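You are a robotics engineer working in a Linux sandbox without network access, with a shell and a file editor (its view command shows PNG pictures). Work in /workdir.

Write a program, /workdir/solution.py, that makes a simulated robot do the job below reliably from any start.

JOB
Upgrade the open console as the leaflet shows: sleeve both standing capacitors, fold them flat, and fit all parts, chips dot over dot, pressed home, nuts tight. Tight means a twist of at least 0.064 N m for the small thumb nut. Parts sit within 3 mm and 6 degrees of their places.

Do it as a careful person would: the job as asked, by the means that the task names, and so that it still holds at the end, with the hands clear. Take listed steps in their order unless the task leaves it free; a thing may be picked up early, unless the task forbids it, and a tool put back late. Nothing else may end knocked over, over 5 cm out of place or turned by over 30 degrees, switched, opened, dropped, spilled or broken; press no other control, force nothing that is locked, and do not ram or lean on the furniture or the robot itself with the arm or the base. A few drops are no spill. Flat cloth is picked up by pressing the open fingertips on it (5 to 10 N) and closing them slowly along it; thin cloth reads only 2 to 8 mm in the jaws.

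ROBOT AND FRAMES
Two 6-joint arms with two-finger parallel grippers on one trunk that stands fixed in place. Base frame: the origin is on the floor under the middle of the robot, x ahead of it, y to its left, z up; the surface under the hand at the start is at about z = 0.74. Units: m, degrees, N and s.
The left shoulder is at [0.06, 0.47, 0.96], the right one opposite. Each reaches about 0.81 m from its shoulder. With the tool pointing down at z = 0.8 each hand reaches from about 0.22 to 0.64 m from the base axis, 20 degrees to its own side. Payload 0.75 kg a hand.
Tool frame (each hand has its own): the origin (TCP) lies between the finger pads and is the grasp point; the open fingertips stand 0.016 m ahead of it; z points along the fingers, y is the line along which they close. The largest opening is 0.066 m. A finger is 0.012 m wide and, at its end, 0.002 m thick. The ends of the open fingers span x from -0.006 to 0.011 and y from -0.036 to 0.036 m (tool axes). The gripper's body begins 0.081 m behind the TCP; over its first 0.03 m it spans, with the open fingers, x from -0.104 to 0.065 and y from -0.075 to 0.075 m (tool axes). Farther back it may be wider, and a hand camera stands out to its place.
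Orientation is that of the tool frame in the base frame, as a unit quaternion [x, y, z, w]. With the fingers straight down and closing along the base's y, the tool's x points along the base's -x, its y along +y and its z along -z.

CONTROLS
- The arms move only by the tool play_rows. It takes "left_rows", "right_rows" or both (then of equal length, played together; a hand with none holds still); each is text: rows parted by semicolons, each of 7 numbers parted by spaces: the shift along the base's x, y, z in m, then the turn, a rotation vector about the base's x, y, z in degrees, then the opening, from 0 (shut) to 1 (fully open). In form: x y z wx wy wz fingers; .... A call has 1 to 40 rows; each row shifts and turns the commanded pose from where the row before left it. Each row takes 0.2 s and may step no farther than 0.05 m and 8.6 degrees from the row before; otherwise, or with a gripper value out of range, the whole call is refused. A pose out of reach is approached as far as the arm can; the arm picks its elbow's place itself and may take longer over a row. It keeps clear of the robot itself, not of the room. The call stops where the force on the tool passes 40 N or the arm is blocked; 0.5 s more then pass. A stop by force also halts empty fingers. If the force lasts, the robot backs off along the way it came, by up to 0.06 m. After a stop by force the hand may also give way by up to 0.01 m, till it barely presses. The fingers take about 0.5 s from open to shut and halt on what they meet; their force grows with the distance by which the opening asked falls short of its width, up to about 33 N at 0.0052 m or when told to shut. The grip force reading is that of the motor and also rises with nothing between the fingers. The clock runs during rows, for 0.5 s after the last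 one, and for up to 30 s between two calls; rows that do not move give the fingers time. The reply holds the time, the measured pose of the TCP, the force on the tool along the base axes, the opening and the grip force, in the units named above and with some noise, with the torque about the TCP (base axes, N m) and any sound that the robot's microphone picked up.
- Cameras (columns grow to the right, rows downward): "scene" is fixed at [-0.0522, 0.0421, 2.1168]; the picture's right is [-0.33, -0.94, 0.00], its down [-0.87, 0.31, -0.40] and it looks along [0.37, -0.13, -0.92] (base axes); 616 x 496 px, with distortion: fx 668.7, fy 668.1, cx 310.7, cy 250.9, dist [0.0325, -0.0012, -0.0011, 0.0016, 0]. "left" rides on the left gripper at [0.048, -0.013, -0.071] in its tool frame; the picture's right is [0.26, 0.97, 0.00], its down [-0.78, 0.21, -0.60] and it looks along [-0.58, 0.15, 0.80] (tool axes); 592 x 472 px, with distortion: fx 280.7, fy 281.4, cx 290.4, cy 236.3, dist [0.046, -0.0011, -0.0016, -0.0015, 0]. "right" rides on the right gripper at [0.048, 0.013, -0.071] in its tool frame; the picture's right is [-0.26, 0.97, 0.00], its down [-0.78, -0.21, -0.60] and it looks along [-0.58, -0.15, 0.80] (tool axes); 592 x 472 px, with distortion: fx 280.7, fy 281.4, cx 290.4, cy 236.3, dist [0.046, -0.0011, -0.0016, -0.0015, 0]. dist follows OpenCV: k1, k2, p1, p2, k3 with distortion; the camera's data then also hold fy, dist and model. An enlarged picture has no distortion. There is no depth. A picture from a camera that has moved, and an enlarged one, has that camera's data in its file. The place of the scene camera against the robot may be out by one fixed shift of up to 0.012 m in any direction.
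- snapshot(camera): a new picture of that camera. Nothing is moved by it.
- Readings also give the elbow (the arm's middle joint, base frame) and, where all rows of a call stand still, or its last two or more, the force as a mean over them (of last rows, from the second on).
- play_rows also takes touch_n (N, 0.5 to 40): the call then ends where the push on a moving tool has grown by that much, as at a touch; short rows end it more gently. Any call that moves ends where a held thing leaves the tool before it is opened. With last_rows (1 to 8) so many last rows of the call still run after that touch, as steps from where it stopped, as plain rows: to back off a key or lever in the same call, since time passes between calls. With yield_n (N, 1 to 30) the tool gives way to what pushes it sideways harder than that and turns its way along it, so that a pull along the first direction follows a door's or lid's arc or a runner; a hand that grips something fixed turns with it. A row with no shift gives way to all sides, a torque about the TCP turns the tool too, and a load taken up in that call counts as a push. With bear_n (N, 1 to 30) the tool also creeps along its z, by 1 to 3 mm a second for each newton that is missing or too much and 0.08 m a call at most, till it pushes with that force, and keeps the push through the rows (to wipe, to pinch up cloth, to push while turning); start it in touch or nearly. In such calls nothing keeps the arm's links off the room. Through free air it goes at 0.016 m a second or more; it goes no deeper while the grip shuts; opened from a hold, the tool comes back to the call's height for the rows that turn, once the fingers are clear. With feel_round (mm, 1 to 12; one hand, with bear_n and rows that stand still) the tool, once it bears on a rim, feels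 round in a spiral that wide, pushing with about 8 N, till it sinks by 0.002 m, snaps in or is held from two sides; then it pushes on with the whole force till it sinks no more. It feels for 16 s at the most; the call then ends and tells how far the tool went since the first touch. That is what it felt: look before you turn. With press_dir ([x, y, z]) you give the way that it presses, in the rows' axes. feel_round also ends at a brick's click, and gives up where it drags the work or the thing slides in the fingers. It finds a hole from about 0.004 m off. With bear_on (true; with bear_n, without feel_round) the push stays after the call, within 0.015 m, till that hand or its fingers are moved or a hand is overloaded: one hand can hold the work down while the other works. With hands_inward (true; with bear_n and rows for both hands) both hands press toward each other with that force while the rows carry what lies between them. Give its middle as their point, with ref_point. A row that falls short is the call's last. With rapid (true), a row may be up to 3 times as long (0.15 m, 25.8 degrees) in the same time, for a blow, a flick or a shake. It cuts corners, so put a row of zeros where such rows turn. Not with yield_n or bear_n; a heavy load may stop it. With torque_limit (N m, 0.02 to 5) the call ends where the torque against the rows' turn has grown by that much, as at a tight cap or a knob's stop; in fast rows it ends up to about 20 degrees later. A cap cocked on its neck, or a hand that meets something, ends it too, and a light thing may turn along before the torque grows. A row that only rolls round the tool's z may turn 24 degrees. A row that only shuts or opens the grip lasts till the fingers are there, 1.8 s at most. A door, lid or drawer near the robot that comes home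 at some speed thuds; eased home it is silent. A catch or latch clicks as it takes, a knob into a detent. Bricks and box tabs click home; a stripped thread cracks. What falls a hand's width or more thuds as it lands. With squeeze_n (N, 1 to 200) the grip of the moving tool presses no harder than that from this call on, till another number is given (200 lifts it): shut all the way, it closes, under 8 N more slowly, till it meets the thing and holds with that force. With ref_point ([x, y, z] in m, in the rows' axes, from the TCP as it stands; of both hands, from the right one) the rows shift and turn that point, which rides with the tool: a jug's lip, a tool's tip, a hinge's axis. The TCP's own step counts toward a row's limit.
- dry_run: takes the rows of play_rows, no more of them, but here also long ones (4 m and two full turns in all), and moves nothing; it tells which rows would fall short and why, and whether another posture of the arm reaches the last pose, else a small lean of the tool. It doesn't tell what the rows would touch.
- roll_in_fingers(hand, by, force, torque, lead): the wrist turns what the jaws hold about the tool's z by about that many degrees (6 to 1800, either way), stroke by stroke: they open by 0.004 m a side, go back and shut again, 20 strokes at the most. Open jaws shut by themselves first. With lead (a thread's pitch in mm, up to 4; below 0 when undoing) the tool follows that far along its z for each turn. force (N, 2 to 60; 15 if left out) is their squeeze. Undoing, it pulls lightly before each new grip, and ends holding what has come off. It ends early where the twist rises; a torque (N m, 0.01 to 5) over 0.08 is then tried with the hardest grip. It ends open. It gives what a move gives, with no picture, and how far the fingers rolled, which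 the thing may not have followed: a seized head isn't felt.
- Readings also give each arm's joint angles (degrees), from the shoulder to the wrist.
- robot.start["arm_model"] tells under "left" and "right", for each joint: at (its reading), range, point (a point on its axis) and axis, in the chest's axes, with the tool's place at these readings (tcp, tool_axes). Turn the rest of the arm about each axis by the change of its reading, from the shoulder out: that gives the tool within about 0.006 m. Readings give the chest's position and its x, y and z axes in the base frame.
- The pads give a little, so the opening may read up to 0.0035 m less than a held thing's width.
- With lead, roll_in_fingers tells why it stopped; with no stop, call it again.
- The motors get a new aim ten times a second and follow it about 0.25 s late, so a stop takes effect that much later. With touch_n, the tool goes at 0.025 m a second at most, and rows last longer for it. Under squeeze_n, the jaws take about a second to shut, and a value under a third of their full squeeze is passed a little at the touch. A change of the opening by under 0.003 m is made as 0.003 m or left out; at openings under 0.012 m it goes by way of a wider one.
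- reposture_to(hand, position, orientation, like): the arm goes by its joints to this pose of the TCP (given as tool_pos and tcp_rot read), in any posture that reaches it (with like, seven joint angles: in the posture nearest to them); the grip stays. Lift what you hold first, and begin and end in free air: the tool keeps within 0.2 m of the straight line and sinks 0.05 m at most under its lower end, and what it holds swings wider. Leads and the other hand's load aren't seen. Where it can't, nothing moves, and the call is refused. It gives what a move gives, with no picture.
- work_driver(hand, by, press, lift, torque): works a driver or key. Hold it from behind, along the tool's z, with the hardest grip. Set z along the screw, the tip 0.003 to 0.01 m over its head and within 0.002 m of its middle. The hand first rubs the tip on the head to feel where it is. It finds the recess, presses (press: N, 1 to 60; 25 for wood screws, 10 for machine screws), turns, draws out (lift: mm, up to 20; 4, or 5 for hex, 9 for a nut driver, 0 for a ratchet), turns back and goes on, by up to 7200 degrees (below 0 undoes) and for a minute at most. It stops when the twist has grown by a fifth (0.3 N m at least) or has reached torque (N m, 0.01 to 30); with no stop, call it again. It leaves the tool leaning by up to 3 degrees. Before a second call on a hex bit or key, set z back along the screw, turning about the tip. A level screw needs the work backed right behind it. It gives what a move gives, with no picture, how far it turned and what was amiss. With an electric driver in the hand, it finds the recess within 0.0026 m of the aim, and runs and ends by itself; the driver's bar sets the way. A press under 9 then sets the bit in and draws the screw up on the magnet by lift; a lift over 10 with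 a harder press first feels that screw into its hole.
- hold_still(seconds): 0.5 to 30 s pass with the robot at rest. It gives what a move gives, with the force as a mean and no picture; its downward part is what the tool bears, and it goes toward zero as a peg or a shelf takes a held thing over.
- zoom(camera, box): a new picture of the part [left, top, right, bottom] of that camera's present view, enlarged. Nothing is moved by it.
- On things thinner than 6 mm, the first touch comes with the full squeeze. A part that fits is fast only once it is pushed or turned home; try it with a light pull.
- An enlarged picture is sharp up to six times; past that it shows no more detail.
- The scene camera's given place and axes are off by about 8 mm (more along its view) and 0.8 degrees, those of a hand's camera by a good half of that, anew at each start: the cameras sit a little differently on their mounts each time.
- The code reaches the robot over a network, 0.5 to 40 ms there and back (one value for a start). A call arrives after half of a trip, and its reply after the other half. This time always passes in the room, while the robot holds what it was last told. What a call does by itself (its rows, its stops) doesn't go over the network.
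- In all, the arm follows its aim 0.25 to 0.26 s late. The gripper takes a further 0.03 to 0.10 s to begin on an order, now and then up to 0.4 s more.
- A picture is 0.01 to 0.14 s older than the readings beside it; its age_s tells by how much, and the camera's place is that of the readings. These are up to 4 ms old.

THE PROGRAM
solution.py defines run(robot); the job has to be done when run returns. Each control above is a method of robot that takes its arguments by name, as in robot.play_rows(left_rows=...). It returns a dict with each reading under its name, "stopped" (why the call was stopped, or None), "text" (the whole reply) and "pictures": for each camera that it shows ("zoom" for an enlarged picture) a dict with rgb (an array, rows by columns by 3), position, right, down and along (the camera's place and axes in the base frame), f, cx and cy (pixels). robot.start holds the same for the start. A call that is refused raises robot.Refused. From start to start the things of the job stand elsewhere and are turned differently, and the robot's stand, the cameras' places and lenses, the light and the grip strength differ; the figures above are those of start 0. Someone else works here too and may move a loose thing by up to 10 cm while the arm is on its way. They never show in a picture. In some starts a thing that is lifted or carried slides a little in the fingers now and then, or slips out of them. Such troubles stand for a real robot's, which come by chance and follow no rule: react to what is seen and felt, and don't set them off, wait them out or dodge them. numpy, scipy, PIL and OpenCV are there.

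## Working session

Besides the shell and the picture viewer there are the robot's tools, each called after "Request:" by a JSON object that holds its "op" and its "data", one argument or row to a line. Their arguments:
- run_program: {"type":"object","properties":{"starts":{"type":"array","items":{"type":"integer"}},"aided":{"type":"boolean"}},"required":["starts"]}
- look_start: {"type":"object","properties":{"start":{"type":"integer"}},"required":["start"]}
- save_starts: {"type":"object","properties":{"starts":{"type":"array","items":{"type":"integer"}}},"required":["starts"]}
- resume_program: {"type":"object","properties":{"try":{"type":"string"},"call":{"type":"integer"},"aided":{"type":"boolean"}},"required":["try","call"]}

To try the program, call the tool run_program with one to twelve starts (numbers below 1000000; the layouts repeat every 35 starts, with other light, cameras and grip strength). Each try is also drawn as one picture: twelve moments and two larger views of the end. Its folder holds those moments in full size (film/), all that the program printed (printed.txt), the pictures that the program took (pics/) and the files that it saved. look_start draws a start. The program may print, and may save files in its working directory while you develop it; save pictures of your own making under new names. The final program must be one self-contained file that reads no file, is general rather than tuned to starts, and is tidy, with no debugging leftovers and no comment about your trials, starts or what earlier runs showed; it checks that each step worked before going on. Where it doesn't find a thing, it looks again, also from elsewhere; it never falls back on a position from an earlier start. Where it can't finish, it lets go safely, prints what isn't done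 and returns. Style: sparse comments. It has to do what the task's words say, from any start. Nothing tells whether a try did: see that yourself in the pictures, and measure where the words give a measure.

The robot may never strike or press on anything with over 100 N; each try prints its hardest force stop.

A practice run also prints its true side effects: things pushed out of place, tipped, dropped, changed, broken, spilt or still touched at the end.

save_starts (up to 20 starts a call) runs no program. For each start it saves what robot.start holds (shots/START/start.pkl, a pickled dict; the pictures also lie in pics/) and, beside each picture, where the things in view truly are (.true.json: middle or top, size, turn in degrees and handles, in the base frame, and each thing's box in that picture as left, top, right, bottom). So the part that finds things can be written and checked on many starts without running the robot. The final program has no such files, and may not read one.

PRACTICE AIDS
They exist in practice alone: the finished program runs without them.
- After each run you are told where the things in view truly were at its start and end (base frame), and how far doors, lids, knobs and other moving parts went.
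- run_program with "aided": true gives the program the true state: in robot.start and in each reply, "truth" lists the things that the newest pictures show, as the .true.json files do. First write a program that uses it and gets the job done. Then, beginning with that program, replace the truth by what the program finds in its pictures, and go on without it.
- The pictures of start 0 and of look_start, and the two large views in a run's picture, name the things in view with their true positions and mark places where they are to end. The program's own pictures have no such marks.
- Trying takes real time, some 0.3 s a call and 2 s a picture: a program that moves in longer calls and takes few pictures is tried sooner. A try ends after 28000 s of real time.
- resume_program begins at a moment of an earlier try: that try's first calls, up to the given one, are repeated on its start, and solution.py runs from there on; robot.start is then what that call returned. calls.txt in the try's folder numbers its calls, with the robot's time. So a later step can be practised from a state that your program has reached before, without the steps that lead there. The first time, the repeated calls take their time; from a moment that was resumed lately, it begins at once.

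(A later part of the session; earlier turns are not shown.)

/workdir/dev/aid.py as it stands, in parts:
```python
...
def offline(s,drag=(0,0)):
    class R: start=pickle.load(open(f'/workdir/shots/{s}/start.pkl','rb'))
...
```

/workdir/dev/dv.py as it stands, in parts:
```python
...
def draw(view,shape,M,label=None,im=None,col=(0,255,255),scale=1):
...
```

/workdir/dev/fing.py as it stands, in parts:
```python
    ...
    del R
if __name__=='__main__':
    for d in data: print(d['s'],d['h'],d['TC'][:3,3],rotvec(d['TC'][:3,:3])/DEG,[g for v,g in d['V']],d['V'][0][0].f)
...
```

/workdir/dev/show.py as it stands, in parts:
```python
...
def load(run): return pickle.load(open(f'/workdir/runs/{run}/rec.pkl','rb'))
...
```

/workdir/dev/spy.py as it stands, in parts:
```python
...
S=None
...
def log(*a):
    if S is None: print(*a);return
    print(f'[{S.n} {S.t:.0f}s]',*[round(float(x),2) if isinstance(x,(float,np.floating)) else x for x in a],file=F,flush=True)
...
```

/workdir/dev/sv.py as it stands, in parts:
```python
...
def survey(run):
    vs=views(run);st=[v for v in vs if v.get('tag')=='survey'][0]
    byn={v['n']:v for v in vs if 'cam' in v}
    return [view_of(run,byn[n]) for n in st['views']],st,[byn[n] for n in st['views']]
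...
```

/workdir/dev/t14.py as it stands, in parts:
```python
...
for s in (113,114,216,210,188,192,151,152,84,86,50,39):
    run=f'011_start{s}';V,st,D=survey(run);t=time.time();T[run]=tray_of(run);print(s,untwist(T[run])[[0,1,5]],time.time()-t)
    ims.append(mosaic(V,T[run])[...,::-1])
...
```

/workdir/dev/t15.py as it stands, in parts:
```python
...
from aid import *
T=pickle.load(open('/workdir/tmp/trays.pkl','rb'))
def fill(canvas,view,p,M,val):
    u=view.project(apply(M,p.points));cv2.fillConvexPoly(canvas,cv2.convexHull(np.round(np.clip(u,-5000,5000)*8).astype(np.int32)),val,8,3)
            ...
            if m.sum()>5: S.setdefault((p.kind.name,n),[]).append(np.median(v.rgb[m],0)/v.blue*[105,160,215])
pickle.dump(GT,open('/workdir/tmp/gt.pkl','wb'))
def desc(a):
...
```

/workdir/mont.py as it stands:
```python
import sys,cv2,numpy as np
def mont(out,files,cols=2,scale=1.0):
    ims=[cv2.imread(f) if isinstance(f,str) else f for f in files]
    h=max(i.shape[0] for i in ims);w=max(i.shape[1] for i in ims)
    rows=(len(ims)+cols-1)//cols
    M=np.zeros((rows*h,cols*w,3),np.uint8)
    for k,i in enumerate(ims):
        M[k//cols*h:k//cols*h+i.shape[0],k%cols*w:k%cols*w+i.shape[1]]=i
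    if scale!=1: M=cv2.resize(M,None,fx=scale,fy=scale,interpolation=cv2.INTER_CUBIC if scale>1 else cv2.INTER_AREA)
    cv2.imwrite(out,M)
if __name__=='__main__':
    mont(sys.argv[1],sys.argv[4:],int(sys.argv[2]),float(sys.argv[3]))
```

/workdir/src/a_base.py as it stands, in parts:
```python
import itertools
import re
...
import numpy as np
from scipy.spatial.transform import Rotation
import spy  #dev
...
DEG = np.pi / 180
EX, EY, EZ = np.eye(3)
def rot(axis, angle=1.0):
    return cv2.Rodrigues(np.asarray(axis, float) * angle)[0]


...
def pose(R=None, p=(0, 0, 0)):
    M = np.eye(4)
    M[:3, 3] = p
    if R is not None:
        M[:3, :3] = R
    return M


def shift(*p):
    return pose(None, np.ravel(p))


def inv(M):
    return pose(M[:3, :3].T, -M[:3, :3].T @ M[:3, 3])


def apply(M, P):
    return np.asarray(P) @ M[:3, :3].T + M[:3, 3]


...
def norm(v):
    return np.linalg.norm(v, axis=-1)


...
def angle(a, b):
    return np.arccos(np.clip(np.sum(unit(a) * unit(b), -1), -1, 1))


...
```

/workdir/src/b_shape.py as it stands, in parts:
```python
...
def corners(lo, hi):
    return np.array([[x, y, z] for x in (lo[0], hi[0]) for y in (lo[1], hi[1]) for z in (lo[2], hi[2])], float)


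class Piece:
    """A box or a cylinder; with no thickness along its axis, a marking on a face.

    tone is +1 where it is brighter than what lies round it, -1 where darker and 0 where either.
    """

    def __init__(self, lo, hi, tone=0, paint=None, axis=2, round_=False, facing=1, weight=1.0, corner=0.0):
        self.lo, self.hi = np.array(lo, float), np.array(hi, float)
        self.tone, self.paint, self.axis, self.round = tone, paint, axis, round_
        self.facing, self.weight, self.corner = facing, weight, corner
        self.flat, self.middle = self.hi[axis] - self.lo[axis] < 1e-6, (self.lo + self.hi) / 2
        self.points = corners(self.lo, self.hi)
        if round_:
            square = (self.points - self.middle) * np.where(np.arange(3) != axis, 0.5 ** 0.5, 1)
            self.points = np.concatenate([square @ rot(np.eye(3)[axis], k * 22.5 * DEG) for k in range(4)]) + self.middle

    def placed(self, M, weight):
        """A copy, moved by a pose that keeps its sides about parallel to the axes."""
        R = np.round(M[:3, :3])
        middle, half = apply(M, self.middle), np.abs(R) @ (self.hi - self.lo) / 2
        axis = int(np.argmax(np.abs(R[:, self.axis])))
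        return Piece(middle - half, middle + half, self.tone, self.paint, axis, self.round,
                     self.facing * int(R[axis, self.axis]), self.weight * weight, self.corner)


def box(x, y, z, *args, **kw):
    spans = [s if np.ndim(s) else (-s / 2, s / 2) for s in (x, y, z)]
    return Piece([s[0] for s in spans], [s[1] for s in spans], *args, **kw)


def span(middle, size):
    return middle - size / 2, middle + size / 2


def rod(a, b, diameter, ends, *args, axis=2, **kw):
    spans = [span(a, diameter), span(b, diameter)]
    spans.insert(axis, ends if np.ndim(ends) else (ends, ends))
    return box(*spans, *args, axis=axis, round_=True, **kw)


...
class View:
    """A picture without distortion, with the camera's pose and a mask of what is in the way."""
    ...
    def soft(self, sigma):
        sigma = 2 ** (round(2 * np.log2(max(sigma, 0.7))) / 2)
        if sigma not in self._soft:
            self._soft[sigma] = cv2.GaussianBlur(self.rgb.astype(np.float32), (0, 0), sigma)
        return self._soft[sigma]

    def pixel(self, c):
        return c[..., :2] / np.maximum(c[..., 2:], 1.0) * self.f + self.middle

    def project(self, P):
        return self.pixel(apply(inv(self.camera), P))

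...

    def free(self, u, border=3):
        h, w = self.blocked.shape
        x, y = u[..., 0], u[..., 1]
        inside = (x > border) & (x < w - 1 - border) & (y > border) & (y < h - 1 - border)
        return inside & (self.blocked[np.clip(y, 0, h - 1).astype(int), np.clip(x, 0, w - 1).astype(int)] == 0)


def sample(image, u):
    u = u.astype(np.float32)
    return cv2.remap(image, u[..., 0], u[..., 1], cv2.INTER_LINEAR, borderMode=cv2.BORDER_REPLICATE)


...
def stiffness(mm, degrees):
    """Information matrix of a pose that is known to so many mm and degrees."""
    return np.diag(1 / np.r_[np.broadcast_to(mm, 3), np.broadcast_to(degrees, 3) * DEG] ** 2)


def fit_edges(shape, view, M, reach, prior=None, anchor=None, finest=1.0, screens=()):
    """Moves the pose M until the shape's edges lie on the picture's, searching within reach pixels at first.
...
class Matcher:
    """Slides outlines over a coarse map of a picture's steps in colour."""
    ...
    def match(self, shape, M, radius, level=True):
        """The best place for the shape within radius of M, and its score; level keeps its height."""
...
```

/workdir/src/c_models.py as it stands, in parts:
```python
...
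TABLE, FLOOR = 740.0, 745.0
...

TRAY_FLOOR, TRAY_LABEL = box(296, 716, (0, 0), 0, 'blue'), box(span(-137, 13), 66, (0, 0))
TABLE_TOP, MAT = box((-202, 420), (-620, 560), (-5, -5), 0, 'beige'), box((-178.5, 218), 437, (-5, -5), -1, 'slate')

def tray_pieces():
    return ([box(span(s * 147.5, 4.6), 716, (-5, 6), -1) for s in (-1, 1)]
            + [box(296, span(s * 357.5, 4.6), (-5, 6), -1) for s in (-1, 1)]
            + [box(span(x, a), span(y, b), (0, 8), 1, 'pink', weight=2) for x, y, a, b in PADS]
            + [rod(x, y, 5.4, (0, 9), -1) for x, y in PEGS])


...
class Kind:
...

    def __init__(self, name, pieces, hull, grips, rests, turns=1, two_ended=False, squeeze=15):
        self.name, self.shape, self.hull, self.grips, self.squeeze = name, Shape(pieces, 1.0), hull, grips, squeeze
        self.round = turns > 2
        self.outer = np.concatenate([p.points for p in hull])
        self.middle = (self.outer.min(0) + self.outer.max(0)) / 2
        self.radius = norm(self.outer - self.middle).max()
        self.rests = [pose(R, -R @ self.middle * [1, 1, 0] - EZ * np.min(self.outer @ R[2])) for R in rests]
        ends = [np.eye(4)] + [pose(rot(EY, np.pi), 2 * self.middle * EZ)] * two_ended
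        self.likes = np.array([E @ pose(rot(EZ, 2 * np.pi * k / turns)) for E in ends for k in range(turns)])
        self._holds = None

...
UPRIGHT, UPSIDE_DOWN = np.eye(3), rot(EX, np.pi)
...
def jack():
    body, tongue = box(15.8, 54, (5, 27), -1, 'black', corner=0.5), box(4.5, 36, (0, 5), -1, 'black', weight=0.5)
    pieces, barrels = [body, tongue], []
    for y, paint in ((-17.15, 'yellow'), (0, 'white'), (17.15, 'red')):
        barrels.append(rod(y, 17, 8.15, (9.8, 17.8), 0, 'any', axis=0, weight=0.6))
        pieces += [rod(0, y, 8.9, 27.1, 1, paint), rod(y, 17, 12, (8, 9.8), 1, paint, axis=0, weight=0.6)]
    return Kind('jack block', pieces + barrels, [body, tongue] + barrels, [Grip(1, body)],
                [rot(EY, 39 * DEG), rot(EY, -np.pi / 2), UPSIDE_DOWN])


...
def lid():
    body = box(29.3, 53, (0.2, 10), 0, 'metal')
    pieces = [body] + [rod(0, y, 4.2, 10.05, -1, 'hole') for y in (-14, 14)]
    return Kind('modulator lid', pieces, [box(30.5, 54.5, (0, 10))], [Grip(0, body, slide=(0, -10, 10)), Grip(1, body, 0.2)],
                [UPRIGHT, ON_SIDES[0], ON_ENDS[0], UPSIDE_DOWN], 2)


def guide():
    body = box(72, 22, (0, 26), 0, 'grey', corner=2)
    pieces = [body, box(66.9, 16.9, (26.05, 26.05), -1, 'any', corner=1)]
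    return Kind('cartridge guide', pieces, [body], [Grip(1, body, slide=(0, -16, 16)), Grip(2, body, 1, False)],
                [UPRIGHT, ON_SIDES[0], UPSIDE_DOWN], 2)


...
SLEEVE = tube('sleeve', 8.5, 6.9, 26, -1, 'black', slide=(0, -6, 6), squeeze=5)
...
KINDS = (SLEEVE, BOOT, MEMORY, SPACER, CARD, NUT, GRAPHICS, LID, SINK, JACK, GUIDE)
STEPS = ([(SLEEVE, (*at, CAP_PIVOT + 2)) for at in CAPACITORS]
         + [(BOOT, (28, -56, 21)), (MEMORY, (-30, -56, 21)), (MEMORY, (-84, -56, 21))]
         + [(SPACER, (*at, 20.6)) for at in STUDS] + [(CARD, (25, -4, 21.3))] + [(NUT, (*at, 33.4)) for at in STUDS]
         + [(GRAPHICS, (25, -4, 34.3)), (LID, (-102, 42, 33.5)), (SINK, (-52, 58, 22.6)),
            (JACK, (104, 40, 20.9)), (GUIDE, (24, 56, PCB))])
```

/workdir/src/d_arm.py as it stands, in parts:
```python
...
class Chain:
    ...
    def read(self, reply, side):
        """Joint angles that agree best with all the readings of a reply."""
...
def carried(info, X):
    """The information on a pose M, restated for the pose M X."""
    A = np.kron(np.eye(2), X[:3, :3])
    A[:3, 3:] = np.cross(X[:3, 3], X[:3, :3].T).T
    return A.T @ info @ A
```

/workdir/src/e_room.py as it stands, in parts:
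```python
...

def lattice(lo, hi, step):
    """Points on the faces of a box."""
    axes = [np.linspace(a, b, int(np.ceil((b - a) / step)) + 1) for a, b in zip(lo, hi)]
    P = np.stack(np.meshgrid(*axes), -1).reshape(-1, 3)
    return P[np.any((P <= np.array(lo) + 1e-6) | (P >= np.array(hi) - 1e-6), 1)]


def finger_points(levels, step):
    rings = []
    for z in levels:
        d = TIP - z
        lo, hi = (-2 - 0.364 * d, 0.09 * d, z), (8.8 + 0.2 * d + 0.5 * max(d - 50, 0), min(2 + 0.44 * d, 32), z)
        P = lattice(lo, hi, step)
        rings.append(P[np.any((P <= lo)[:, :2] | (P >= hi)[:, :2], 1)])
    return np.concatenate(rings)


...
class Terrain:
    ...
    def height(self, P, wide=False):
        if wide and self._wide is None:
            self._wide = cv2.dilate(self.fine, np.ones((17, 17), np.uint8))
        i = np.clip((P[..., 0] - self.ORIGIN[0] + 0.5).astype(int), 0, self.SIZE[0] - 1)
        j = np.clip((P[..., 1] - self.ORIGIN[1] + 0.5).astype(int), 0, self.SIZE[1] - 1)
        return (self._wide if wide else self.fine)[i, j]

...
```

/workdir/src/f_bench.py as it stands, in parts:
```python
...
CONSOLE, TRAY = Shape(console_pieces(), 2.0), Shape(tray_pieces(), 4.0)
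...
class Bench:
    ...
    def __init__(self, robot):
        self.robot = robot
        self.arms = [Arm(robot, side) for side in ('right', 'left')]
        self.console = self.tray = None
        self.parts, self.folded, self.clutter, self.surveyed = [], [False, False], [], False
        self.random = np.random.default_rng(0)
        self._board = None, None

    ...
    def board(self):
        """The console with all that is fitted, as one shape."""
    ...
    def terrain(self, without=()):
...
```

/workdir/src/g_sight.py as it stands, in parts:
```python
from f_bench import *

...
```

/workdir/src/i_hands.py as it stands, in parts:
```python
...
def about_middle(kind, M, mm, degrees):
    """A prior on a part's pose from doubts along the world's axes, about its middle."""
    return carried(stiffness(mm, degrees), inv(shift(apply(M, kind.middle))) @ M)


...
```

```bash
cd /workdir; python3 - <<'E'
s=open('src/c_models.py').read()
s=s.replace("def __init__(self, name, pieces, hull, grips, rests, turns=1, two_ended=False, squeeze=15):","def __init__(self, name, pieces, hull, grips, rests, turns=1, two_ended=False, squeeze=15, props=()):")
s=s.replace("""        self.rests = [pose(R, -R @ self.middle * [1, 1, 0] - EZ * np.min(self.outer @ R[2])) for R in rests]
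""","""        self.skin = np.concatenate([p.skin() for p in hull])
        self.lies = [pose(R, -R @ self.middle * [1, 1, 0] - EZ * np.min(self.outer @ R[2])) for R in (*rests, *props)]
        self.rests = self.lies[:len(rests)]
""")
s=s.replace("""    \"\"\"What a part looks like, how it can be held and how it can lie.\"\"\"""","""    \"\"\"What a part looks like, how it can be held, how it rests, and how else it may be propped up.\"\"\"""")
s=s.replace("[rot(EY, 39 * DEG), rot(EY, -np.pi / 2), UPSIDE_DOWN])","[rot(EY, 39 * DEG), rot(EY, -np.pi / 2), UPSIDE_DOWN], props=[UPRIGHT, rot(EY, 105 * DEG)])")
s=s.replace("0, 'metal')","0, 'grey')")
s=s.replace("""[box(span(s * 147.5, 4.6), 716, (-5, 6), -1) for""","""[box(span(s * 147.5, 4.6), 716, (-5, 6), -1, 'rim') for""")
s=s.replace("""[box(296, span(s * 357.5, 4.6), (-5, 6), -1) for""","""[box(296, span(s * 357.5, 4.6), (-5, 6), -1, 'rim') for""")
s=s.replace("rod(x, y, 5.4, (0, 9), -1)","rod(x, y, 5.4, (0, 9), -1, 'rim')")
s=s.replace("TRAY_FLOOR, TRAY_LABEL = box(296, 716, (0, 0), 0, 'blue'), box(span(-137, 13), 66, (0, 0))","TRAY_FLOOR, TRAY_LABEL = box(296, 716, (0, 0), 0, 'blue'), box(span(-137, 14), 67, (0, 0))")
s=s.replace("box((-202, 420), (-620, 560), (-5, -5), 0, 'beige'), box((-178.5, 218), 437, (-5, -5), -1, 'slate')","box((-200, 215), 500 * 2, (-5, -5), 0, 'beige'), box((-178.5, 218), 437, (-5, -5), -1, 'slate')".replace('500 * 2','1040'))
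open('src/c_models.py','w').write(s)
s=open('src/b_shape.py').read()
s=s.replace("""class Piece:""","""def lattice(lo, hi, step):
    \"\"\"Points on the faces of a box.\"\"\"
    axes = [np.linspace(a, b, int(np.ceil((b - a) / step)) + 1) for a, b in zip(lo, hi)]
    P = np.stack(np.meshgrid(*axes), -1).reshape(-1, 3)
    return P[np.any((P <= np.array(lo) + 1e-6) | (P >= np.array(hi) - 1e-6), 1)]


class Piece:""")
s=s.replace("""    def placed(self, M, weight):""","""    def skin(self):
        P = lattice(self.lo, self.hi, 3) - self.middle
        if self.round:
            across = np.arange(3) != self.axis
            P[:, across] *= np.minimum((self.hi - self.middle)[across] / (norm(P[:, across])[:, None] + 1e-9), 1)
        return P + self.middle

    def placed(self, M, weight):""")
s=s.replace("""    def free(self, u, border=3):""","""    def fill(self, canvas, points, value, corner=(0, 0)):
        \"\"\"Paints the outline of the points onto a canvas that starts at the given pixel.\"\"\"
        u = np.round(8 * np.clip(self.project(points) - corner, -30000, 30000)).astype(np.int32)
        cv2.fillConvexPoly(canvas, cv2.convexHull(u), value, cv2.LINE_8, 3)

    def free(self, u, border=3):""")
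open('src/b_shape.py','w').write(s)
s=open('src/e_room.py').read()
a=s.index("def lattice(");b=s.index("def finger_points")
s=s[:a]+s[b:]
open('src/e_room.py','w').write(s)
s=open('src/a_base.py').read()
s=s.replace("from scipy.spatial","from scipy.optimize import linear_sum_assignment, linprog\nfrom scipy.spatial").replace("import itertools","import functools\nimport itertools")
open('src/a_base.py','w').write(s)
s=open('src/f_bench.py').read()
s=s.replace("self.console = self.tray = None","self.console = self.tray = self.mat = None")
open('src/f_bench.py','w').write(s)
E
cat > src/g_paint.py <<'E'
from f_bench import *


# ---------------------------------------------------------------- telling the parts from the bench

# Colours are red over green, blue over green and brightness, all as logarithms.
PAINTS = {
    'black': ((-0.07, 0.08), (-0.09, 0.09), (0, 4.55)), 'hole': ((-0.1, 0.4), (-0.9, 0.1), (0, 4.75)),
    'white': ((-0.07, 0.07), (-0.09, 0.07), (5.25, 9)), 'grey': ((-0.06, 0.07), (-0.08, 0.07), (4.7, 9)),
    'gold': ((0.02, 0.45), (-2, -0.33), (3.6, 9)), 'orange': ((0.3, 0.9), (-1.2, -0.15), (4.6, 9)),
    'purple': ((0.05, 0.7), (0.2, 1.1), (4.2, 9)), 'green': ((-2, -0.25), (-0.45, -0.04), (4.2, 9)),
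    'yellow': ((-0.03, 0.3), (-2, -0.3), (4.8, 9)), 'red': ((0.6, 2), (-0.3, 0.2), (4.2, 9)), 'any': None}
# For each ground: its colour, how much darker a shadow makes it, and how well it tells the light.
GROUNDS = {'blue': ((-0.29, 0.19, 5.15), 0.6, 1), 'beige': ((0.05, -0.14, 5.3), 0.6, 0.5), 'slate': ((0, 0.02, 4.62), 0.1, 0.1),
           'pink': ((0.33, 0.1, 5.3), 0.6, 0.02), 'rim': ((0, 0.02, 4.5), 2, 0.001), 'green': ((-0.95, -0.26, 4.7), 0.6, 0.03)}


def paint_map(shape, view, M):
    """The paints that the view shows of a shape, numbered from one, and the pixel where that map starts."""
    eye, u = apply(inv(M), view.camera[:3, 3]), view.project(apply(M, corners(shape.lo, shape.hi)))
    size = np.array(view.blocked.shape[::-1])
    corner = np.clip(u.min(0), 0, size - 1).astype(int)
    canvas = np.zeros((np.clip(u.max(0) + 2, corner + 1, size).astype(int) - corner)[::-1], np.uint8)
    pieces = [p for p in shape.pieces if p.paint and (not p.flat or (eye - p.middle)[p.axis] * p.facing > 0)]
    for p in sorted(pieces, key=lambda p: 1 if p.flat else -norm(p.middle - eye)):
        view.fill(canvas, apply(M, p.points), list(PAINTS).index(p.paint) + 1, corner)
    return canvas, corner


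@functools.cache
def stencils(kind, lie, grain):
    """For headings round half a turn, where the main paints of a lying part are, seen from above."""
    size = int(2 * kind.radius / grain) // 2 * 2 + 3
    above = View({'rgb': np.zeros((size, size, 3)), 'f': 1e4 / grain, 'cx': size // 2, 'cy': size // 2},
                 pose(rot(EX, np.pi), 1e4 * EZ))
    out = []
    for turn in np.arange(0, 180, 180 if kind.round and abs(kind.lies[lie][2, 2]) > 0.9 else 12) * DEG:
        canvas = np.zeros((size, size), np.uint8)
        seen, (x, y) = paint_map(kind.shape, above, pose(rot(EZ, turn)) @ kind.lies[lie])
        canvas[y:y + len(seen), x:x + seen.shape[1]] = seen
        out.append((turn, {k: np.float32(canvas == k) for k in range(1, len(PAINTS))
                           if np.sum(canvas == k) > 0.1 * np.count_nonzero(canvas)}))
    return out


def settle(kind, M, terrain):
    """The pose in which a part comes to rest on what lies under it."""
    for _ in range(2):
        middle = apply(M, kind.middle)
        d = apply(M, kind.skin) - middle
        inner = d * (1 - 1.5 / np.maximum(norm(d[:, :2]), 1.5))[:, None]
        ground = terrain.height(middle + inner)
        need = np.minimum(ground, FLOOR + 45) - d[:, 2]
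        if np.ptp(ground) == 0 and np.min(np.abs([lie[2, :3] - M[2, :3] for lie in kind.rests]).max(1)) < 0.01:
            return shift(0, 0, need.max() - middle[2]) @ M
        z, a, b = linprog([1, 0, 0], -np.c_[np.ones(len(d)), d[:, :2]], -need,
                          bounds=[(None, None), (-0.26, 0.26), (-0.26, 0.26)]).x
        M = shift(*middle[:2], z) @ pose(rot([b, -a, 0])) @ shift(-middle) @ M
    return M


def about_middle(kind, M, mm, degrees):
    """A prior on a part's pose from doubts along the world's axes, about its middle."""
    return carried(stiffness(mm, degrees), inv(shift(apply(M, kind.middle))) @ M)


class Sight:
    """A picture, and how much more each pixel looks like each paint than like the bare bench."""

    def __init__(self, bench, view, point, known=()):
        self.view, self.known = view, known
        self.scale = view.f / max(apply(inv(view.camera), point)[2], 50)
        ground = np.zeros(view.blocked.shape, np.uint8)
        layers = [(p, bench.mat) for p in (TABLE_TOP, MAT)] + [(p, bench.tray) for p in (TRAY_FLOOR, TRAY_LABEL, *TRAY.pieces)]
        layers += [(p, bench.console) for p in bench.board().pieces] + [(p, part.pose) for part in known for p in part.kind.hull]
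        for p, M in layers:
            name = 'green' if p is CONSOLE.pieces[1] else p.paint if M is not bench.console else None
            for points in in_front(view, apply(M, p.points)):
                view.fill(ground, points, list(GROUNDS).index(name) + 1 if name in GROUNDS else 0)
        ground[view.blocked > 0] = 0
        rgb = view.soft(0.25 * self.scale)
        logs = np.log(rgb + 15)
        colour = np.dstack([logs[..., 0] - logs[..., 1], logs[..., 2] - logs[..., 1], np.log(rgb.mean(2) + 15)])
        strange, light, weight = np.ones(ground.shape, np.float32), 0 * colour, 1e-9
        near = np.ones((2 * int(1.5 * self.scale) + 1,) * 2, np.uint8)
        for k, (nominal, shade, trust) in enumerate(GROUNDS.values()):
            here = ground == k + 1
            if np.count_nonzero(here) < 30:
                continue
            usual = np.median(colour[here][::5], 0)
            plain = here & np.all(np.abs(colour - usual) < [0.15, 0.15, 0.25 + shade], 2)
            for _ in range(2):
                share = self._spread(np.float32(plain))[..., None] + 0.01
                local = (self._spread((colour - usual) * plain[..., None]) / share + usual).astype(np.float32)
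                plain &= np.abs(colour - local)[..., 2] < 0.16
            d = colour - local
            far = np.hypot(norm(d[..., :2]) / (0.1 + 0.25 * abs(nominal[0])), np.maximum(d[..., 2] - 0.08, -d[..., 2] - shade).clip(0) / 0.17)
            strange = np.where(cv2.dilate(np.uint8(here), near), np.minimum(strange, 1 - np.exp(-far ** 2)), strange)
            light, weight = light + trust * share * (local - np.float32(nominal)), weight + trust * share
        self.colour, self.strange = colour - light / weight, strange
        self.open = cv2.erode(np.uint8(ground > 0), near[:3, :3]).astype(np.float32)
        self.evidence = np.zeros((len(PAINTS) + 1,) + ground.shape, np.float32)
        for k, spans in enumerate(list(PAINTS.values())[:-1]):
            lo, hi = np.float32(spans).T
            far = np.maximum(np.maximum(lo - self.colour, self.colour - hi), 0) / np.float32([0.09, 0.09, 0.2])
            self.evidence[k + 1] = (strange - 1 + np.exp(-np.sum(far * far, 2)) * (0.25 + 0.75 * strange)) * self.open

    def _spread(self, image):
        small = cv2.resize(image, None, fx=0.25 / self.scale, fy=0.25 / self.scale, interpolation=cv2.INTER_AREA)
        return cv2.resize(cv2.GaussianBlur(small, (0, 0), 3), image.shape[1::-1])

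    def painted(self, kind, M):
        """The area that speaks for a part at this pose, less the area against it; and the area in sight."""
        seen, (x, y) = paint_map(kind.shape, self.view, M)
        rows, columns = np.nonzero(seen)
        telling = self.open[rows + y, columns + x] * (seen[rows, columns] < len(PAINTS))
        return self.evidence[seen[rows, columns], rows + y, columns + x].sum() / self.scale ** 2, telling.sum() / self.scale ** 2

    def rate(self, kind, fit):
        paint, area = self.painted(kind, fit.pose)
        fit.kind, fit.worth = kind, paint + 2.5 * (fit.score - 0.3) * fit.seen
        fit.likeness = paint / (area + 5) + fit.score
        return fit

    def guesses(self, kinds, point, radius, grain=1.5):
        """Rough poses of parts that may lie within the radius of a point."""
        n = int((radius + 56) / grain)
        steps = np.arange(-n, n + 1) * grain
        grid = np.stack(np.meshgrid(point[0] + steps, point[1] - steps, [point[2] + 6]), -1)[:, :, 0]
        u = self.view.project(grid)
        maps = [sample(cv2.blur(e, (max(int(grain * self.scale), 1),) * 2), u) * self.view.free(u, 0) for e in self.evidence]
        maps = [m.astype(np.float32) for m in maps]
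        for kind in kinds:
            for lie, rest in enumerate(kind.lies):
                turns, masks = zip(*stencils(kind, lie, grain))
                sums = np.array([sum(cv2.matchTemplate(maps[k], mask, cv2.TM_CCORR) for k, mask in m.items()) for m in masks])
                area, best = sum(mask.sum() for mask in masks[0].values()), sums.max(0)
                inner = grid[n - len(best) // 2:n + len(best) // 2 + 1, n - len(best) // 2:n + len(best) // 2 + 1]
                best[np.max(np.abs(inner - point)[..., :2], 2) > radius] = 0
                for _ in range(4):
                    i, j = np.unravel_index(np.argmax(best), best.shape)
                    if best[i, j] < 0.12 * area:
                        break
                    yield best[i, j] * grain ** 2, kind, pose(rot(EZ, turns[np.argmax(sums[:, i, j])]), inner[i, j]) @ rest
                    best[norm(inner - inner[i, j]) < max(0.8 * kind.radius, 9)] = 0

    def parts(self, kinds, point, radius, terrain):
        """Rated fits of parts within the radius of a point."""
        guesses = sorted(self.guesses(kinds, point, radius), key=lambda g: -g[0])
        matcher, fits = Matcher(self.view, 0.7 * self.scale), []
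        for worth, kind, M in guesses:
            middle = apply(M, kind.middle)
            if any(worth < 0.55 * other and norm((apply(N, k.middle) - middle)[:2]) < 0.5 * k.radius for other, k, N in guesses):
                continue
            for turn in (0, np.pi)[:2 if len(kind.likes) == 1 else 1]:
                start = settle(kind, shift(middle) @ pose(rot(EZ, turn)) @ shift(-middle) @ M, terrain)
                eye, top = self.view.camera[:3, 3], apply(start, kind.middle)
                start = settle(kind, shift((eye - top) * [1, 1, 0] * (top[2] - point[2] - 6) / (eye[2] - top[2])) @ start, terrain)
                options = [start, matcher.match(kind.shape, start, 4)[1]]
                start = max(options, key=lambda N: self.painted(kind, N)[0])
                if self.painted(kind, start)[0] > 0.4 * worth:
                    fit = fit_edges(kind.shape, self.view, start, 2.5 * self.scale, about_middle(kind, start, (3, 3, 1), (3, 3, 6)))
                    fits.append(self.rate(kind, fit))
        return fits


def in_front(view, points):
    """The points of a convex body, cut off at the camera; nothing if they all lie behind it."""
    depth = apply(inv(view.camera), points)[:, 2] - 10
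    if depth.min() > 0:
        return [points]
    ahead, behind = depth > 0, depth <= 0
    share = (depth[ahead, None] / (depth[ahead, None] - depth[behind]))[..., None]
    cuts = points[ahead, None] + share * (points[behind] - points[ahead, None])
    return [np.r_[points[ahead], cuts.reshape(-1, 3)]] if ahead.any() else []


def overlap(a, b):
    """The share of the smaller of two lying parts that the other covers, seen from above."""
    A, B = (cv2.convexHull(apply(p.pose, p.kind.outer)[:, :2].astype(np.float32)) for p in (a, b))
    return cv2.intersectConvexConvex(A, B)[0] / min(cv2.contourArea(A), cv2.contourArea(B))


def share_out(fits, wanted):
    """The fits that best make up the wanted kinds, with no two in one place."""
    places = []
    for fit in sorted((f for f in fits if f.likeness > 0.55 and f.worth > 20), key=lambda f: -f.worth):
        place = next((p for p in places if overlap(p[0], fit) > 0.35), None)
        places.append([fit]) if place is None else place.append(fit)
    table = [[next((f for f in place if f.kind is kind), None) for kind in wanted] for place in places]
    worth = np.array([[f.worth if f else 0 for f in row] for row in table]).reshape(len(places), len(wanted))
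    return [table[i][j] for i, j in zip(*linear_sum_assignment(-worth)) if table[i][j]]
E
sed -i 's/from f_bench import \*/from g_paint import */' src/g_sight.py
cat > dev/t16.py <<'E'
from sv import *
from aid import *
import time
T=pickle.load(open('/workdir/tmp/trays.pkl','rb'));GT=pickle.load(open('/workdir/tmp/gt.pkl','rb'))
def bench_of(run):
    V,st,D=survey(run);b=offline(int(run.split('start')[1])%35);b.parts=[];b.console=st['console'];b.tray=T[run];b.mat=b.tray@(shift(-14,14,0) if run.endswith('86') else np.eye(4))
    pts=[apply(st['tray'],[x,side*y,0]) for side in(-1,1) for row,y in enumerate((75,225,375)) for x in(-140,0,140)[::1-2*(row%2)]]
    return b,V,pts
if __name__=='__main__':
  crops=[]
  for s in sys.argv[1:]:
    run=f'011_start{s}';b,V,pts=bench_of(run);t=time.time();land=b.terrain();fits=[];ts=0
    for v,p in zip(V,pts):
        t1=time.time();S=Sight(b,v,p);ts+=time.time()-t1
        for f in S.parts(KINDS,p,82,land): f.view=v;fits.append(f)
    got=share_out(fits,[k for k,_ in STEPS]);print(run,len(fits),'fits',len(got),'got',round(ts,1),round(time.time()-t,1),'s')
    for f in got:
        c=apply(f.pose,f.kind.middle);g=min([g for g in GT[run] if g[0]==f.kind.name],key=lambda g:norm(g[1]-c),default=None)
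        tilt=angle(f.pose[:3,2],EZ)/DEG
        rival=max([o for o in fits if o.kind is not f.kind and overlap(o,f)>.35],key=lambda o:o.worth,default=None)
        bad=g is None or norm(g[1]-c)>3 or (abs(tilt-g[2])>8 and f.kind is not SLEEVE) or f.likeness<.85 or (rival and rival.worth>.85*f.worth)
        if bad:
            print('  ',f.kind.name,f'w{f.worth:.0f} l{f.likeness:.2f} e{f.score:.2f} tilt {tilt:.0f}',(c-g[1],g[2]) if g else None,(rival.kind.name,round(rival.worth)) if rival else '')
            im=draw(f.view,f.kind.shape,f.pose,scale=2);u=(f.view.project(c)*2).astype(int);im=np.pad(im,((110,110),(110,110),(0,0)))[u[1]:u[1]+220,u[0]:u[0]+220].copy()
            cv2.putText(im,f'{s} {f.kind.name[:8]}',(3,14),0,.5,(0,0,255),1);crops.append(im)
    for g in GT[run]:
        if not any(f.kind.name==g[0] and norm(apply(f.pose,f.kind.middle)-g[1])<10 for f in got): print('   MISSED',g[0],apply(inv(b.tray),g[1]),g[2])
  crops+=[crops[0]*0]*(-len(crops)%8)
  cv2.imwrite(f'/workdir/tmp/det{sys.argv[1]}.jpg',np.vstack([np.hstack(crops[i:i+8]) for i in range(0,len(crops),8)]))
E
cd dev; (OMP_NUM_THREADS=1 python3 t16.py 113 114 > ../tmp/a.txt 2>&1 &  OMP_NUM_THREADS=1 python3 t16.py 84 50 > ../tmp/b.txt 2>&1; wait); cat ../tmp/a.txt ../tmp/b.txt
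```

```text
011_start113 340 fits 15 got 16.2 56.9 s
   modulator lid w2175 l1.20 e0.37 tilt 172 (array([ 121.61, -214.81,   38.02]), 0) ('cartridge guide', 2317)
   cartridge guide w2103 l1.19 e0.43 tilt 87 (array([ 90.72, 153.97,  42.89]), 0) ('modulator lid', 1819)
   memory chip w756 l1.36 e0.65 tilt 179 (array([183.43,  13.63,  44.98]), 0) ('modulator lid', 1774)
   memory chip w674 l1.53 e0.88 tilt 1 (array([ 0.34, -0.4 , -0.1 ]), 0) ('heat sink', 586)
   graphics chip w415 l1.17 e0.26 tilt 88 (array([-237.79,  497.01,   -9.16]), 0) ('jack block', 496)
   spacer w240 l1.35 e0.59 tilt 88 (array([-95.13, 398.77,   7.47]), 0) ('modulator lid', 480)
   MISSED spacer [140. -96.   6.] 0
   MISSED cartridge guide [ 100. -210.   13.] 0
   MISSED memory chip [-119.  401.   -1.] 0
   MISSED graphics chip [  35. -205.   12.] 0
   MISSED modulator lid [ 65. 295.  12.] 0
011_start114 260 fits 14 got 16.1 52.1 s
   cartridge guide w1295 l1.63 e0.71 tilt 175 (array([-23.73, 502.13,   7.94]), 0) ('modulator lid', 1342)
   jack block w643 l0.73 e0.37 tilt 89 (array([-3.12, -2.92, -0.72]), 90) ('modulator lid', 1324)
   modulator lid w1276 l1.17 e0.28 tilt 176 (array([ 130.42, -405.33,   37.99]), 0) ('cartridge guide', 1166)
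   boot chip w925 l1.53 e0.67 tilt 4 (array([-1.54, -0.19,  3.24]), 0) ('thumb nut', 178)
   graphics chip w423 l1.06 e0.30 tilt 178 (array([-246.33, -149.95,  -12.97]), 0) ('jack block', 473)
   memory chip w375 l1.08 e0.82 tilt 160 (array([ 1.41, -0.98,  0.75]), 22) ('sleeve', 66)
   MISSED cartridge guide [ 100. -210.   13.] 0
   MISSED thumb nut [-111. -410.    2.] 0
   MISSED graphics chip [  35. -205.   12.] 0
   MISSED modulator lid [ 65. 295.  12.] 0
011_start84 190 fits 15 got 17.7 47.5 s
   cartridge guide w1238 l1.61 e0.71 tilt 175 (array([-19.93, 561.65,   7.82]), 0) ('modulator lid', 1310)
   modulator lid w1308 l1.12 e0.27 tilt 174 (array([ 126.21, -182.4 ,   38.29]), 0) ('cartridge guide', 1093)
   jack block w321 l0.61 e0.28 tilt 178 (array([ 74.13, 138.67,   5.46]), 0) ('cartridge guide', 684)
   memory chip w380 l1.19 e0.61 tilt 40 (array([2.51, 0.45, 4.24]), 0) ('boot chip', 287)
   memory chip w184 l0.92 e0.41 tilt 88 (array([ 0.49, 11.03,  3.76]), 0) ('boot chip', 184)
   MISSED cartridge guide [  93. -269.   13.] 0
   MISSED memory chip [-182.    5.   -1.] 0
   MISSED modulator lid [ 65. 295.  12.] 0
   MISSED jack block [  10. -407.    8.] 0
011_start50 202 fits 14 got 16.2 48.8 s
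   modulator lid w1342 l1.03 e0.20 tilt 175 (array([ 123.  , -170.84,   38.4 ]), 0) ('cartridge guide', 1197)
   cartridge guide w1009 l1.52 e0.61 tilt 175 (array([-23.82, 503.05,   7.81]), 0) ('modulator lid', 1086)
   jack block w560 l0.78 e0.40 tilt 180 (array([ 83.14, 164.34,   5.79]), 90) ('cartridge guide', 916)
   memory chip w480 l1.20 e0.68 tilt 14 (array([1.03, 0.53, 0.41]), 23) ('boot chip', 389)
   heat sink w464 l0.88 e0.48 tilt 90 (array([-1.17,  2.06,  0.97]), 0) ('boot chip', 376)
   graphics chip w359 l0.90 e0.44 tilt 105 (array([331.55, -70.61,  12.  ]), 0) ('boot chip', 110)
   MISSED cartridge guide [ 100. -210.   13.] 0
   MISSED graphics chip [-181. -114.   -1.] 0
   MISSED modulator lid [ 65. 295.  12.] 0
   MISSED jack block [  21. -381.    8.] 90
```

```bash
cd /workdir; python3 mont.py tmp/m.png 1 0.9 tmp/det113.jpg tmp/det84.jpg
```

```text
(no output)
```

View /workdir/tmp/m.png

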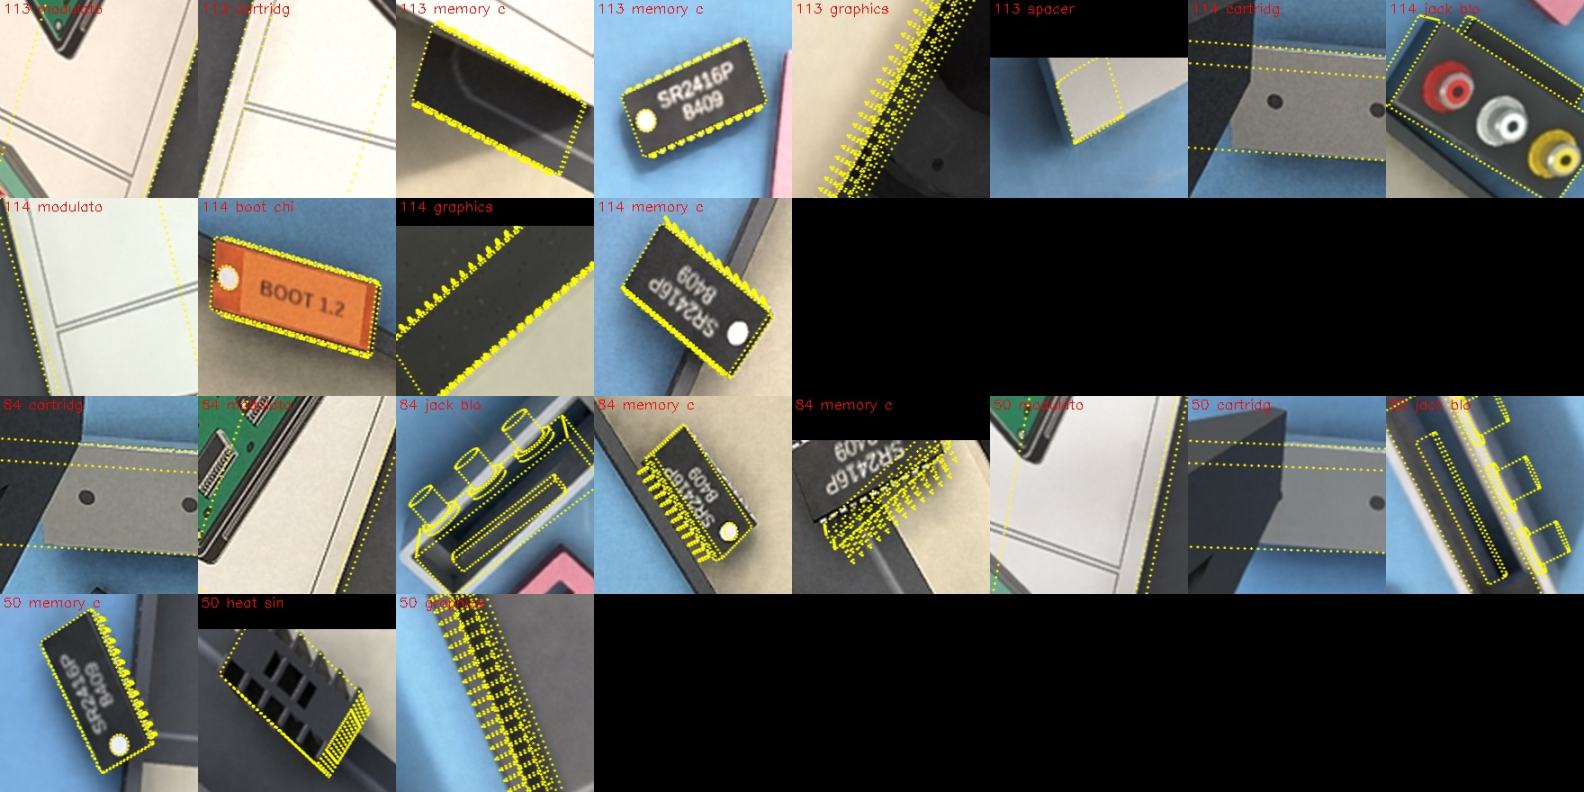

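```bash
cd /workdir; python3 - <<'E'
s=open('src/c_models.py').read()
s=s.replace("TABLE_TOP, MAT = box((-200, 215), 1040, (-5, -5), 0, 'beige'), box((-178.5, 218), 437, (-5, -5), -1, 'slate')",
"TABLE_TOP, MAT = box((-198, 215), 1040, (-5, -5), 0, 'beige'), box((-178.5, 218), 437, (-5, -5), -1, 'slate')\nLEAFLET = box((163, 300), (-280, 280), (-5, 10))")
s=s.replace("""    pieces = [body, box(66.9, 16.9, (26.05, 26.05), -1, 'any', corner=1)]""","""    pieces = [body] + [box(66.9, 16.9, (z, z), -1, 'any', corner=1, facing=way) for z, way in ((26.05, 1), (-0.05, -1))]""")
open('src/c_models.py','w').write(s)
s=open('src/g_paint.py').read()
a=s.index("    def __init__(self, bench, view, point, known=()):");b=s.index("    def painted(")
s=s[:a]+'''    def __init__(self, bench, view, point, known=()):
        self.view = view
        self.scale = view.f / max(apply(inv(view.camera), point)[2], 50)
        self.small = small = view.shrunk(min(2.2 / self.scale, 0.7))
        self.grain = view.f / small.f / self.scale
        ground = np.zeros(small.blocked.shape, np.uint8)
        layers = [(p, bench.mat, p.paint) for p in (TABLE_TOP, MAT, LEAFLET)]
        layers += [(p, bench.tray, p.paint) for p in (TRAY_FLOOR, TRAY_LABEL, *TRAY.pieces)]
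        layers += [(p, bench.console, 'green' if k == 1 else None) for k, p in enumerate(bench.board().pieces)]
        for p, M, name in layers + [(p, part.pose, None) for part in known for p in part.kind.hull]:
            for points in in_front(small, apply(M, p.points)):
                small.fill(ground, points, list(GROUNDS).index(name) + 1 if name else 0)
        ground[small.blocked > 0] = 0
        rgb = small.rgb.astype(np.float32) + 15
        colour = np.log(np.dstack([rgb[..., 0] / rgb[..., 1], rgb[..., 2] / rgb[..., 1], rgb.mean(2)]))
        strange, light, weight = np.ones(ground.shape, np.float32), 0 * colour, 1e-9
        near = np.ones((2 * int(1.7 / self.grain) + 1,) * 2, np.uint8)
        for k, (nominal, shade, trust) in enumerate(GROUNDS.values()):
            here = ground == k + 1
            if np.count_nonzero(here) < 30:
                continue
            usual = np.median(colour[here][::5], 0)
            plain = here & (np.abs(colour - usual) < [0.15, 0.15, 0.25 + shade]).all(2)
            for _ in range(2):
                share = self._spread(np.float32(plain))[..., None] + 0.01
                local = self._spread((colour - usual) * plain[..., None]) / share + usual
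                plain &= np.abs(colour[..., 2] - local[..., 2]) < 0.16
            a, b, c = cv2.split(colour - local)
            far = (a * a + b * b) / (0.1 + 0.25 * abs(nominal[0])) ** 2 + (np.maximum(c - 0.08, -c - shade).clip(0) / 0.17) ** 2
            strange = np.where(cv2.dilate(np.uint8(here), near), np.minimum(strange, 1 - np.exp(-far)), strange)
            light, weight = light + trust * share * (local - np.float32(nominal)), weight + trust * share
        channels = cv2.split(colour - light / weight)
        self.open = cv2.erode(np.uint8(ground > 0), near[:3, :3]).astype(np.float32)
        self.evidence = np.zeros((len(PAINTS) + 1,) + ground.shape, np.float32)
        for k, spans in enumerate(PAINTS.values()):
            far = sum((np.maximum(lo - c, c - hi).clip(0) / soft) ** 2 for c, (lo, hi), soft in zip(channels, spans, (0.09, 0.09, 0.2)))
            likeness = np.exp(-far) * (0.25 + 0.75 * strange) if spans else 0.8 - 0.3 * strange
            self.evidence[k + 1] = (strange - 1 + likeness - 0.25 * strange * (1 - likeness)) * self.open

    def _spread(self, image):
        small = cv2.resize(image, None, fx=self.grain / 4, fy=self.grain / 4, interpolation=cv2.INTER_AREA)
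        return cv2.resize(cv2.GaussianBlur(small, (0, 0), 3), image.shape[1::-1])

'''+s[b:]
s=s.replace("'any': None}","'any': ()}")
s=s.replace("""        seen, (x, y) = paint_map(kind.shape, self.view, M)
        rows, columns = np.nonzero(seen)
        telling = self.open[rows + y, columns + x] * (seen[rows, columns] < len(PAINTS))
        return self.evidence[seen[rows, columns], rows + y, columns + x].sum() / self.scale ** 2, telling.sum() / self.scale ** 2
""","""        seen, (x, y) = paint_map(kind.shape, self.small, M)
        rows, columns = np.nonzero(seen)
        area = (apply(inv(self.small.camera) @ M, kind.middle)[2] / self.small.f) ** 2
        return area * self.evidence[seen[rows, columns], rows + y, columns + x].sum(), area * self.open[rows + y, columns + x].sum()
""")
s=s.replace("""        fit.likeness = paint / (area + 5) + fit.score
""","""        fit.likeness = paint / (area + 5) + fit.score
        fit.in_view = self.view.free(self.view.project(apply(fit.pose, kind.skin))).mean()
""")
s=s.replace("""        u = self.view.project(grid)
        maps = [sample(cv2.blur(e, (max(int(grain * self.scale), 1),) * 2), u) * self.view.free(u, 0) for e in self.evidence]
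        maps = [m.astype(np.float32) for m in maps]
""","""        u = self.small.project(grid)
        maps = [sample(cv2.blur(e, (3, 3)), u) * np.float32(self.small.free(u, 0)) for e in self.evidence]
""")
s=s.replace("for k in range(1, len(PAINTS))\n","for k in range(1, len(PAINTS) + 1)\n")
s=s.replace("if f.likeness > 0.55 and f.worth > 20)","if f.likeness > 0.55 and f.worth > 20 and f.in_view > 0.8)")
open('src/g_paint.py','w').write(s)
s=open('src/b_shape.py').read()
s=s.replace("""    def pixel(self, c):""","""    def shrunk(self, share):
        rgb = cv2.resize(self.rgb, None, fx=share, fy=share, interpolation=cv2.INTER_AREA)
        cx, cy = (self.middle + 0.5) * share - 0.5
        small = View({'rgb': rgb, 'f': self.f * share, 'cx': cx, 'cy': cy}, self.camera)
        small.blocked = cv2.resize(self.blocked, rgb.shape[1::-1], interpolation=cv2.INTER_NEAREST)
        return small

    def pixel(self, c):""")
open('src/b_shape.py','w').write(s)
E
cat > dev/t17.py <<'E'
from t16 import *
ims=[]
for a in sys.argv[1:]:
    s,k,name=a.split(':');b,V,pts=bench_of(f'011_start{s}');t=time.time();S=Sight(b,V[int(k)],pts[int(k)]);print(time.time()-t)
    e=S.evidence[list(PAINTS).index(name)+1];ims.append(np.vstack([S.small.rgb[...,::-1],np.dstack([(128+100*e).clip(0,255).astype(np.uint8)]*3)]))
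h=max(i.shape[0] for i in ims);cv2.imwrite('/workdir/tmp/m.jpg',np.hstack([np.pad(i,((0,h-i.shape[0]),(0,0),(0,0))) for i in ims]))
E
cd dev; OMP_NUM_THREADS=1 python3 t17.py 113:14:black 50:0:black 84:9:black 113:3:grey
```

```text
1.0202128887176514
0.6804344654083252
0.6120154857635498
0.7044274806976318
```

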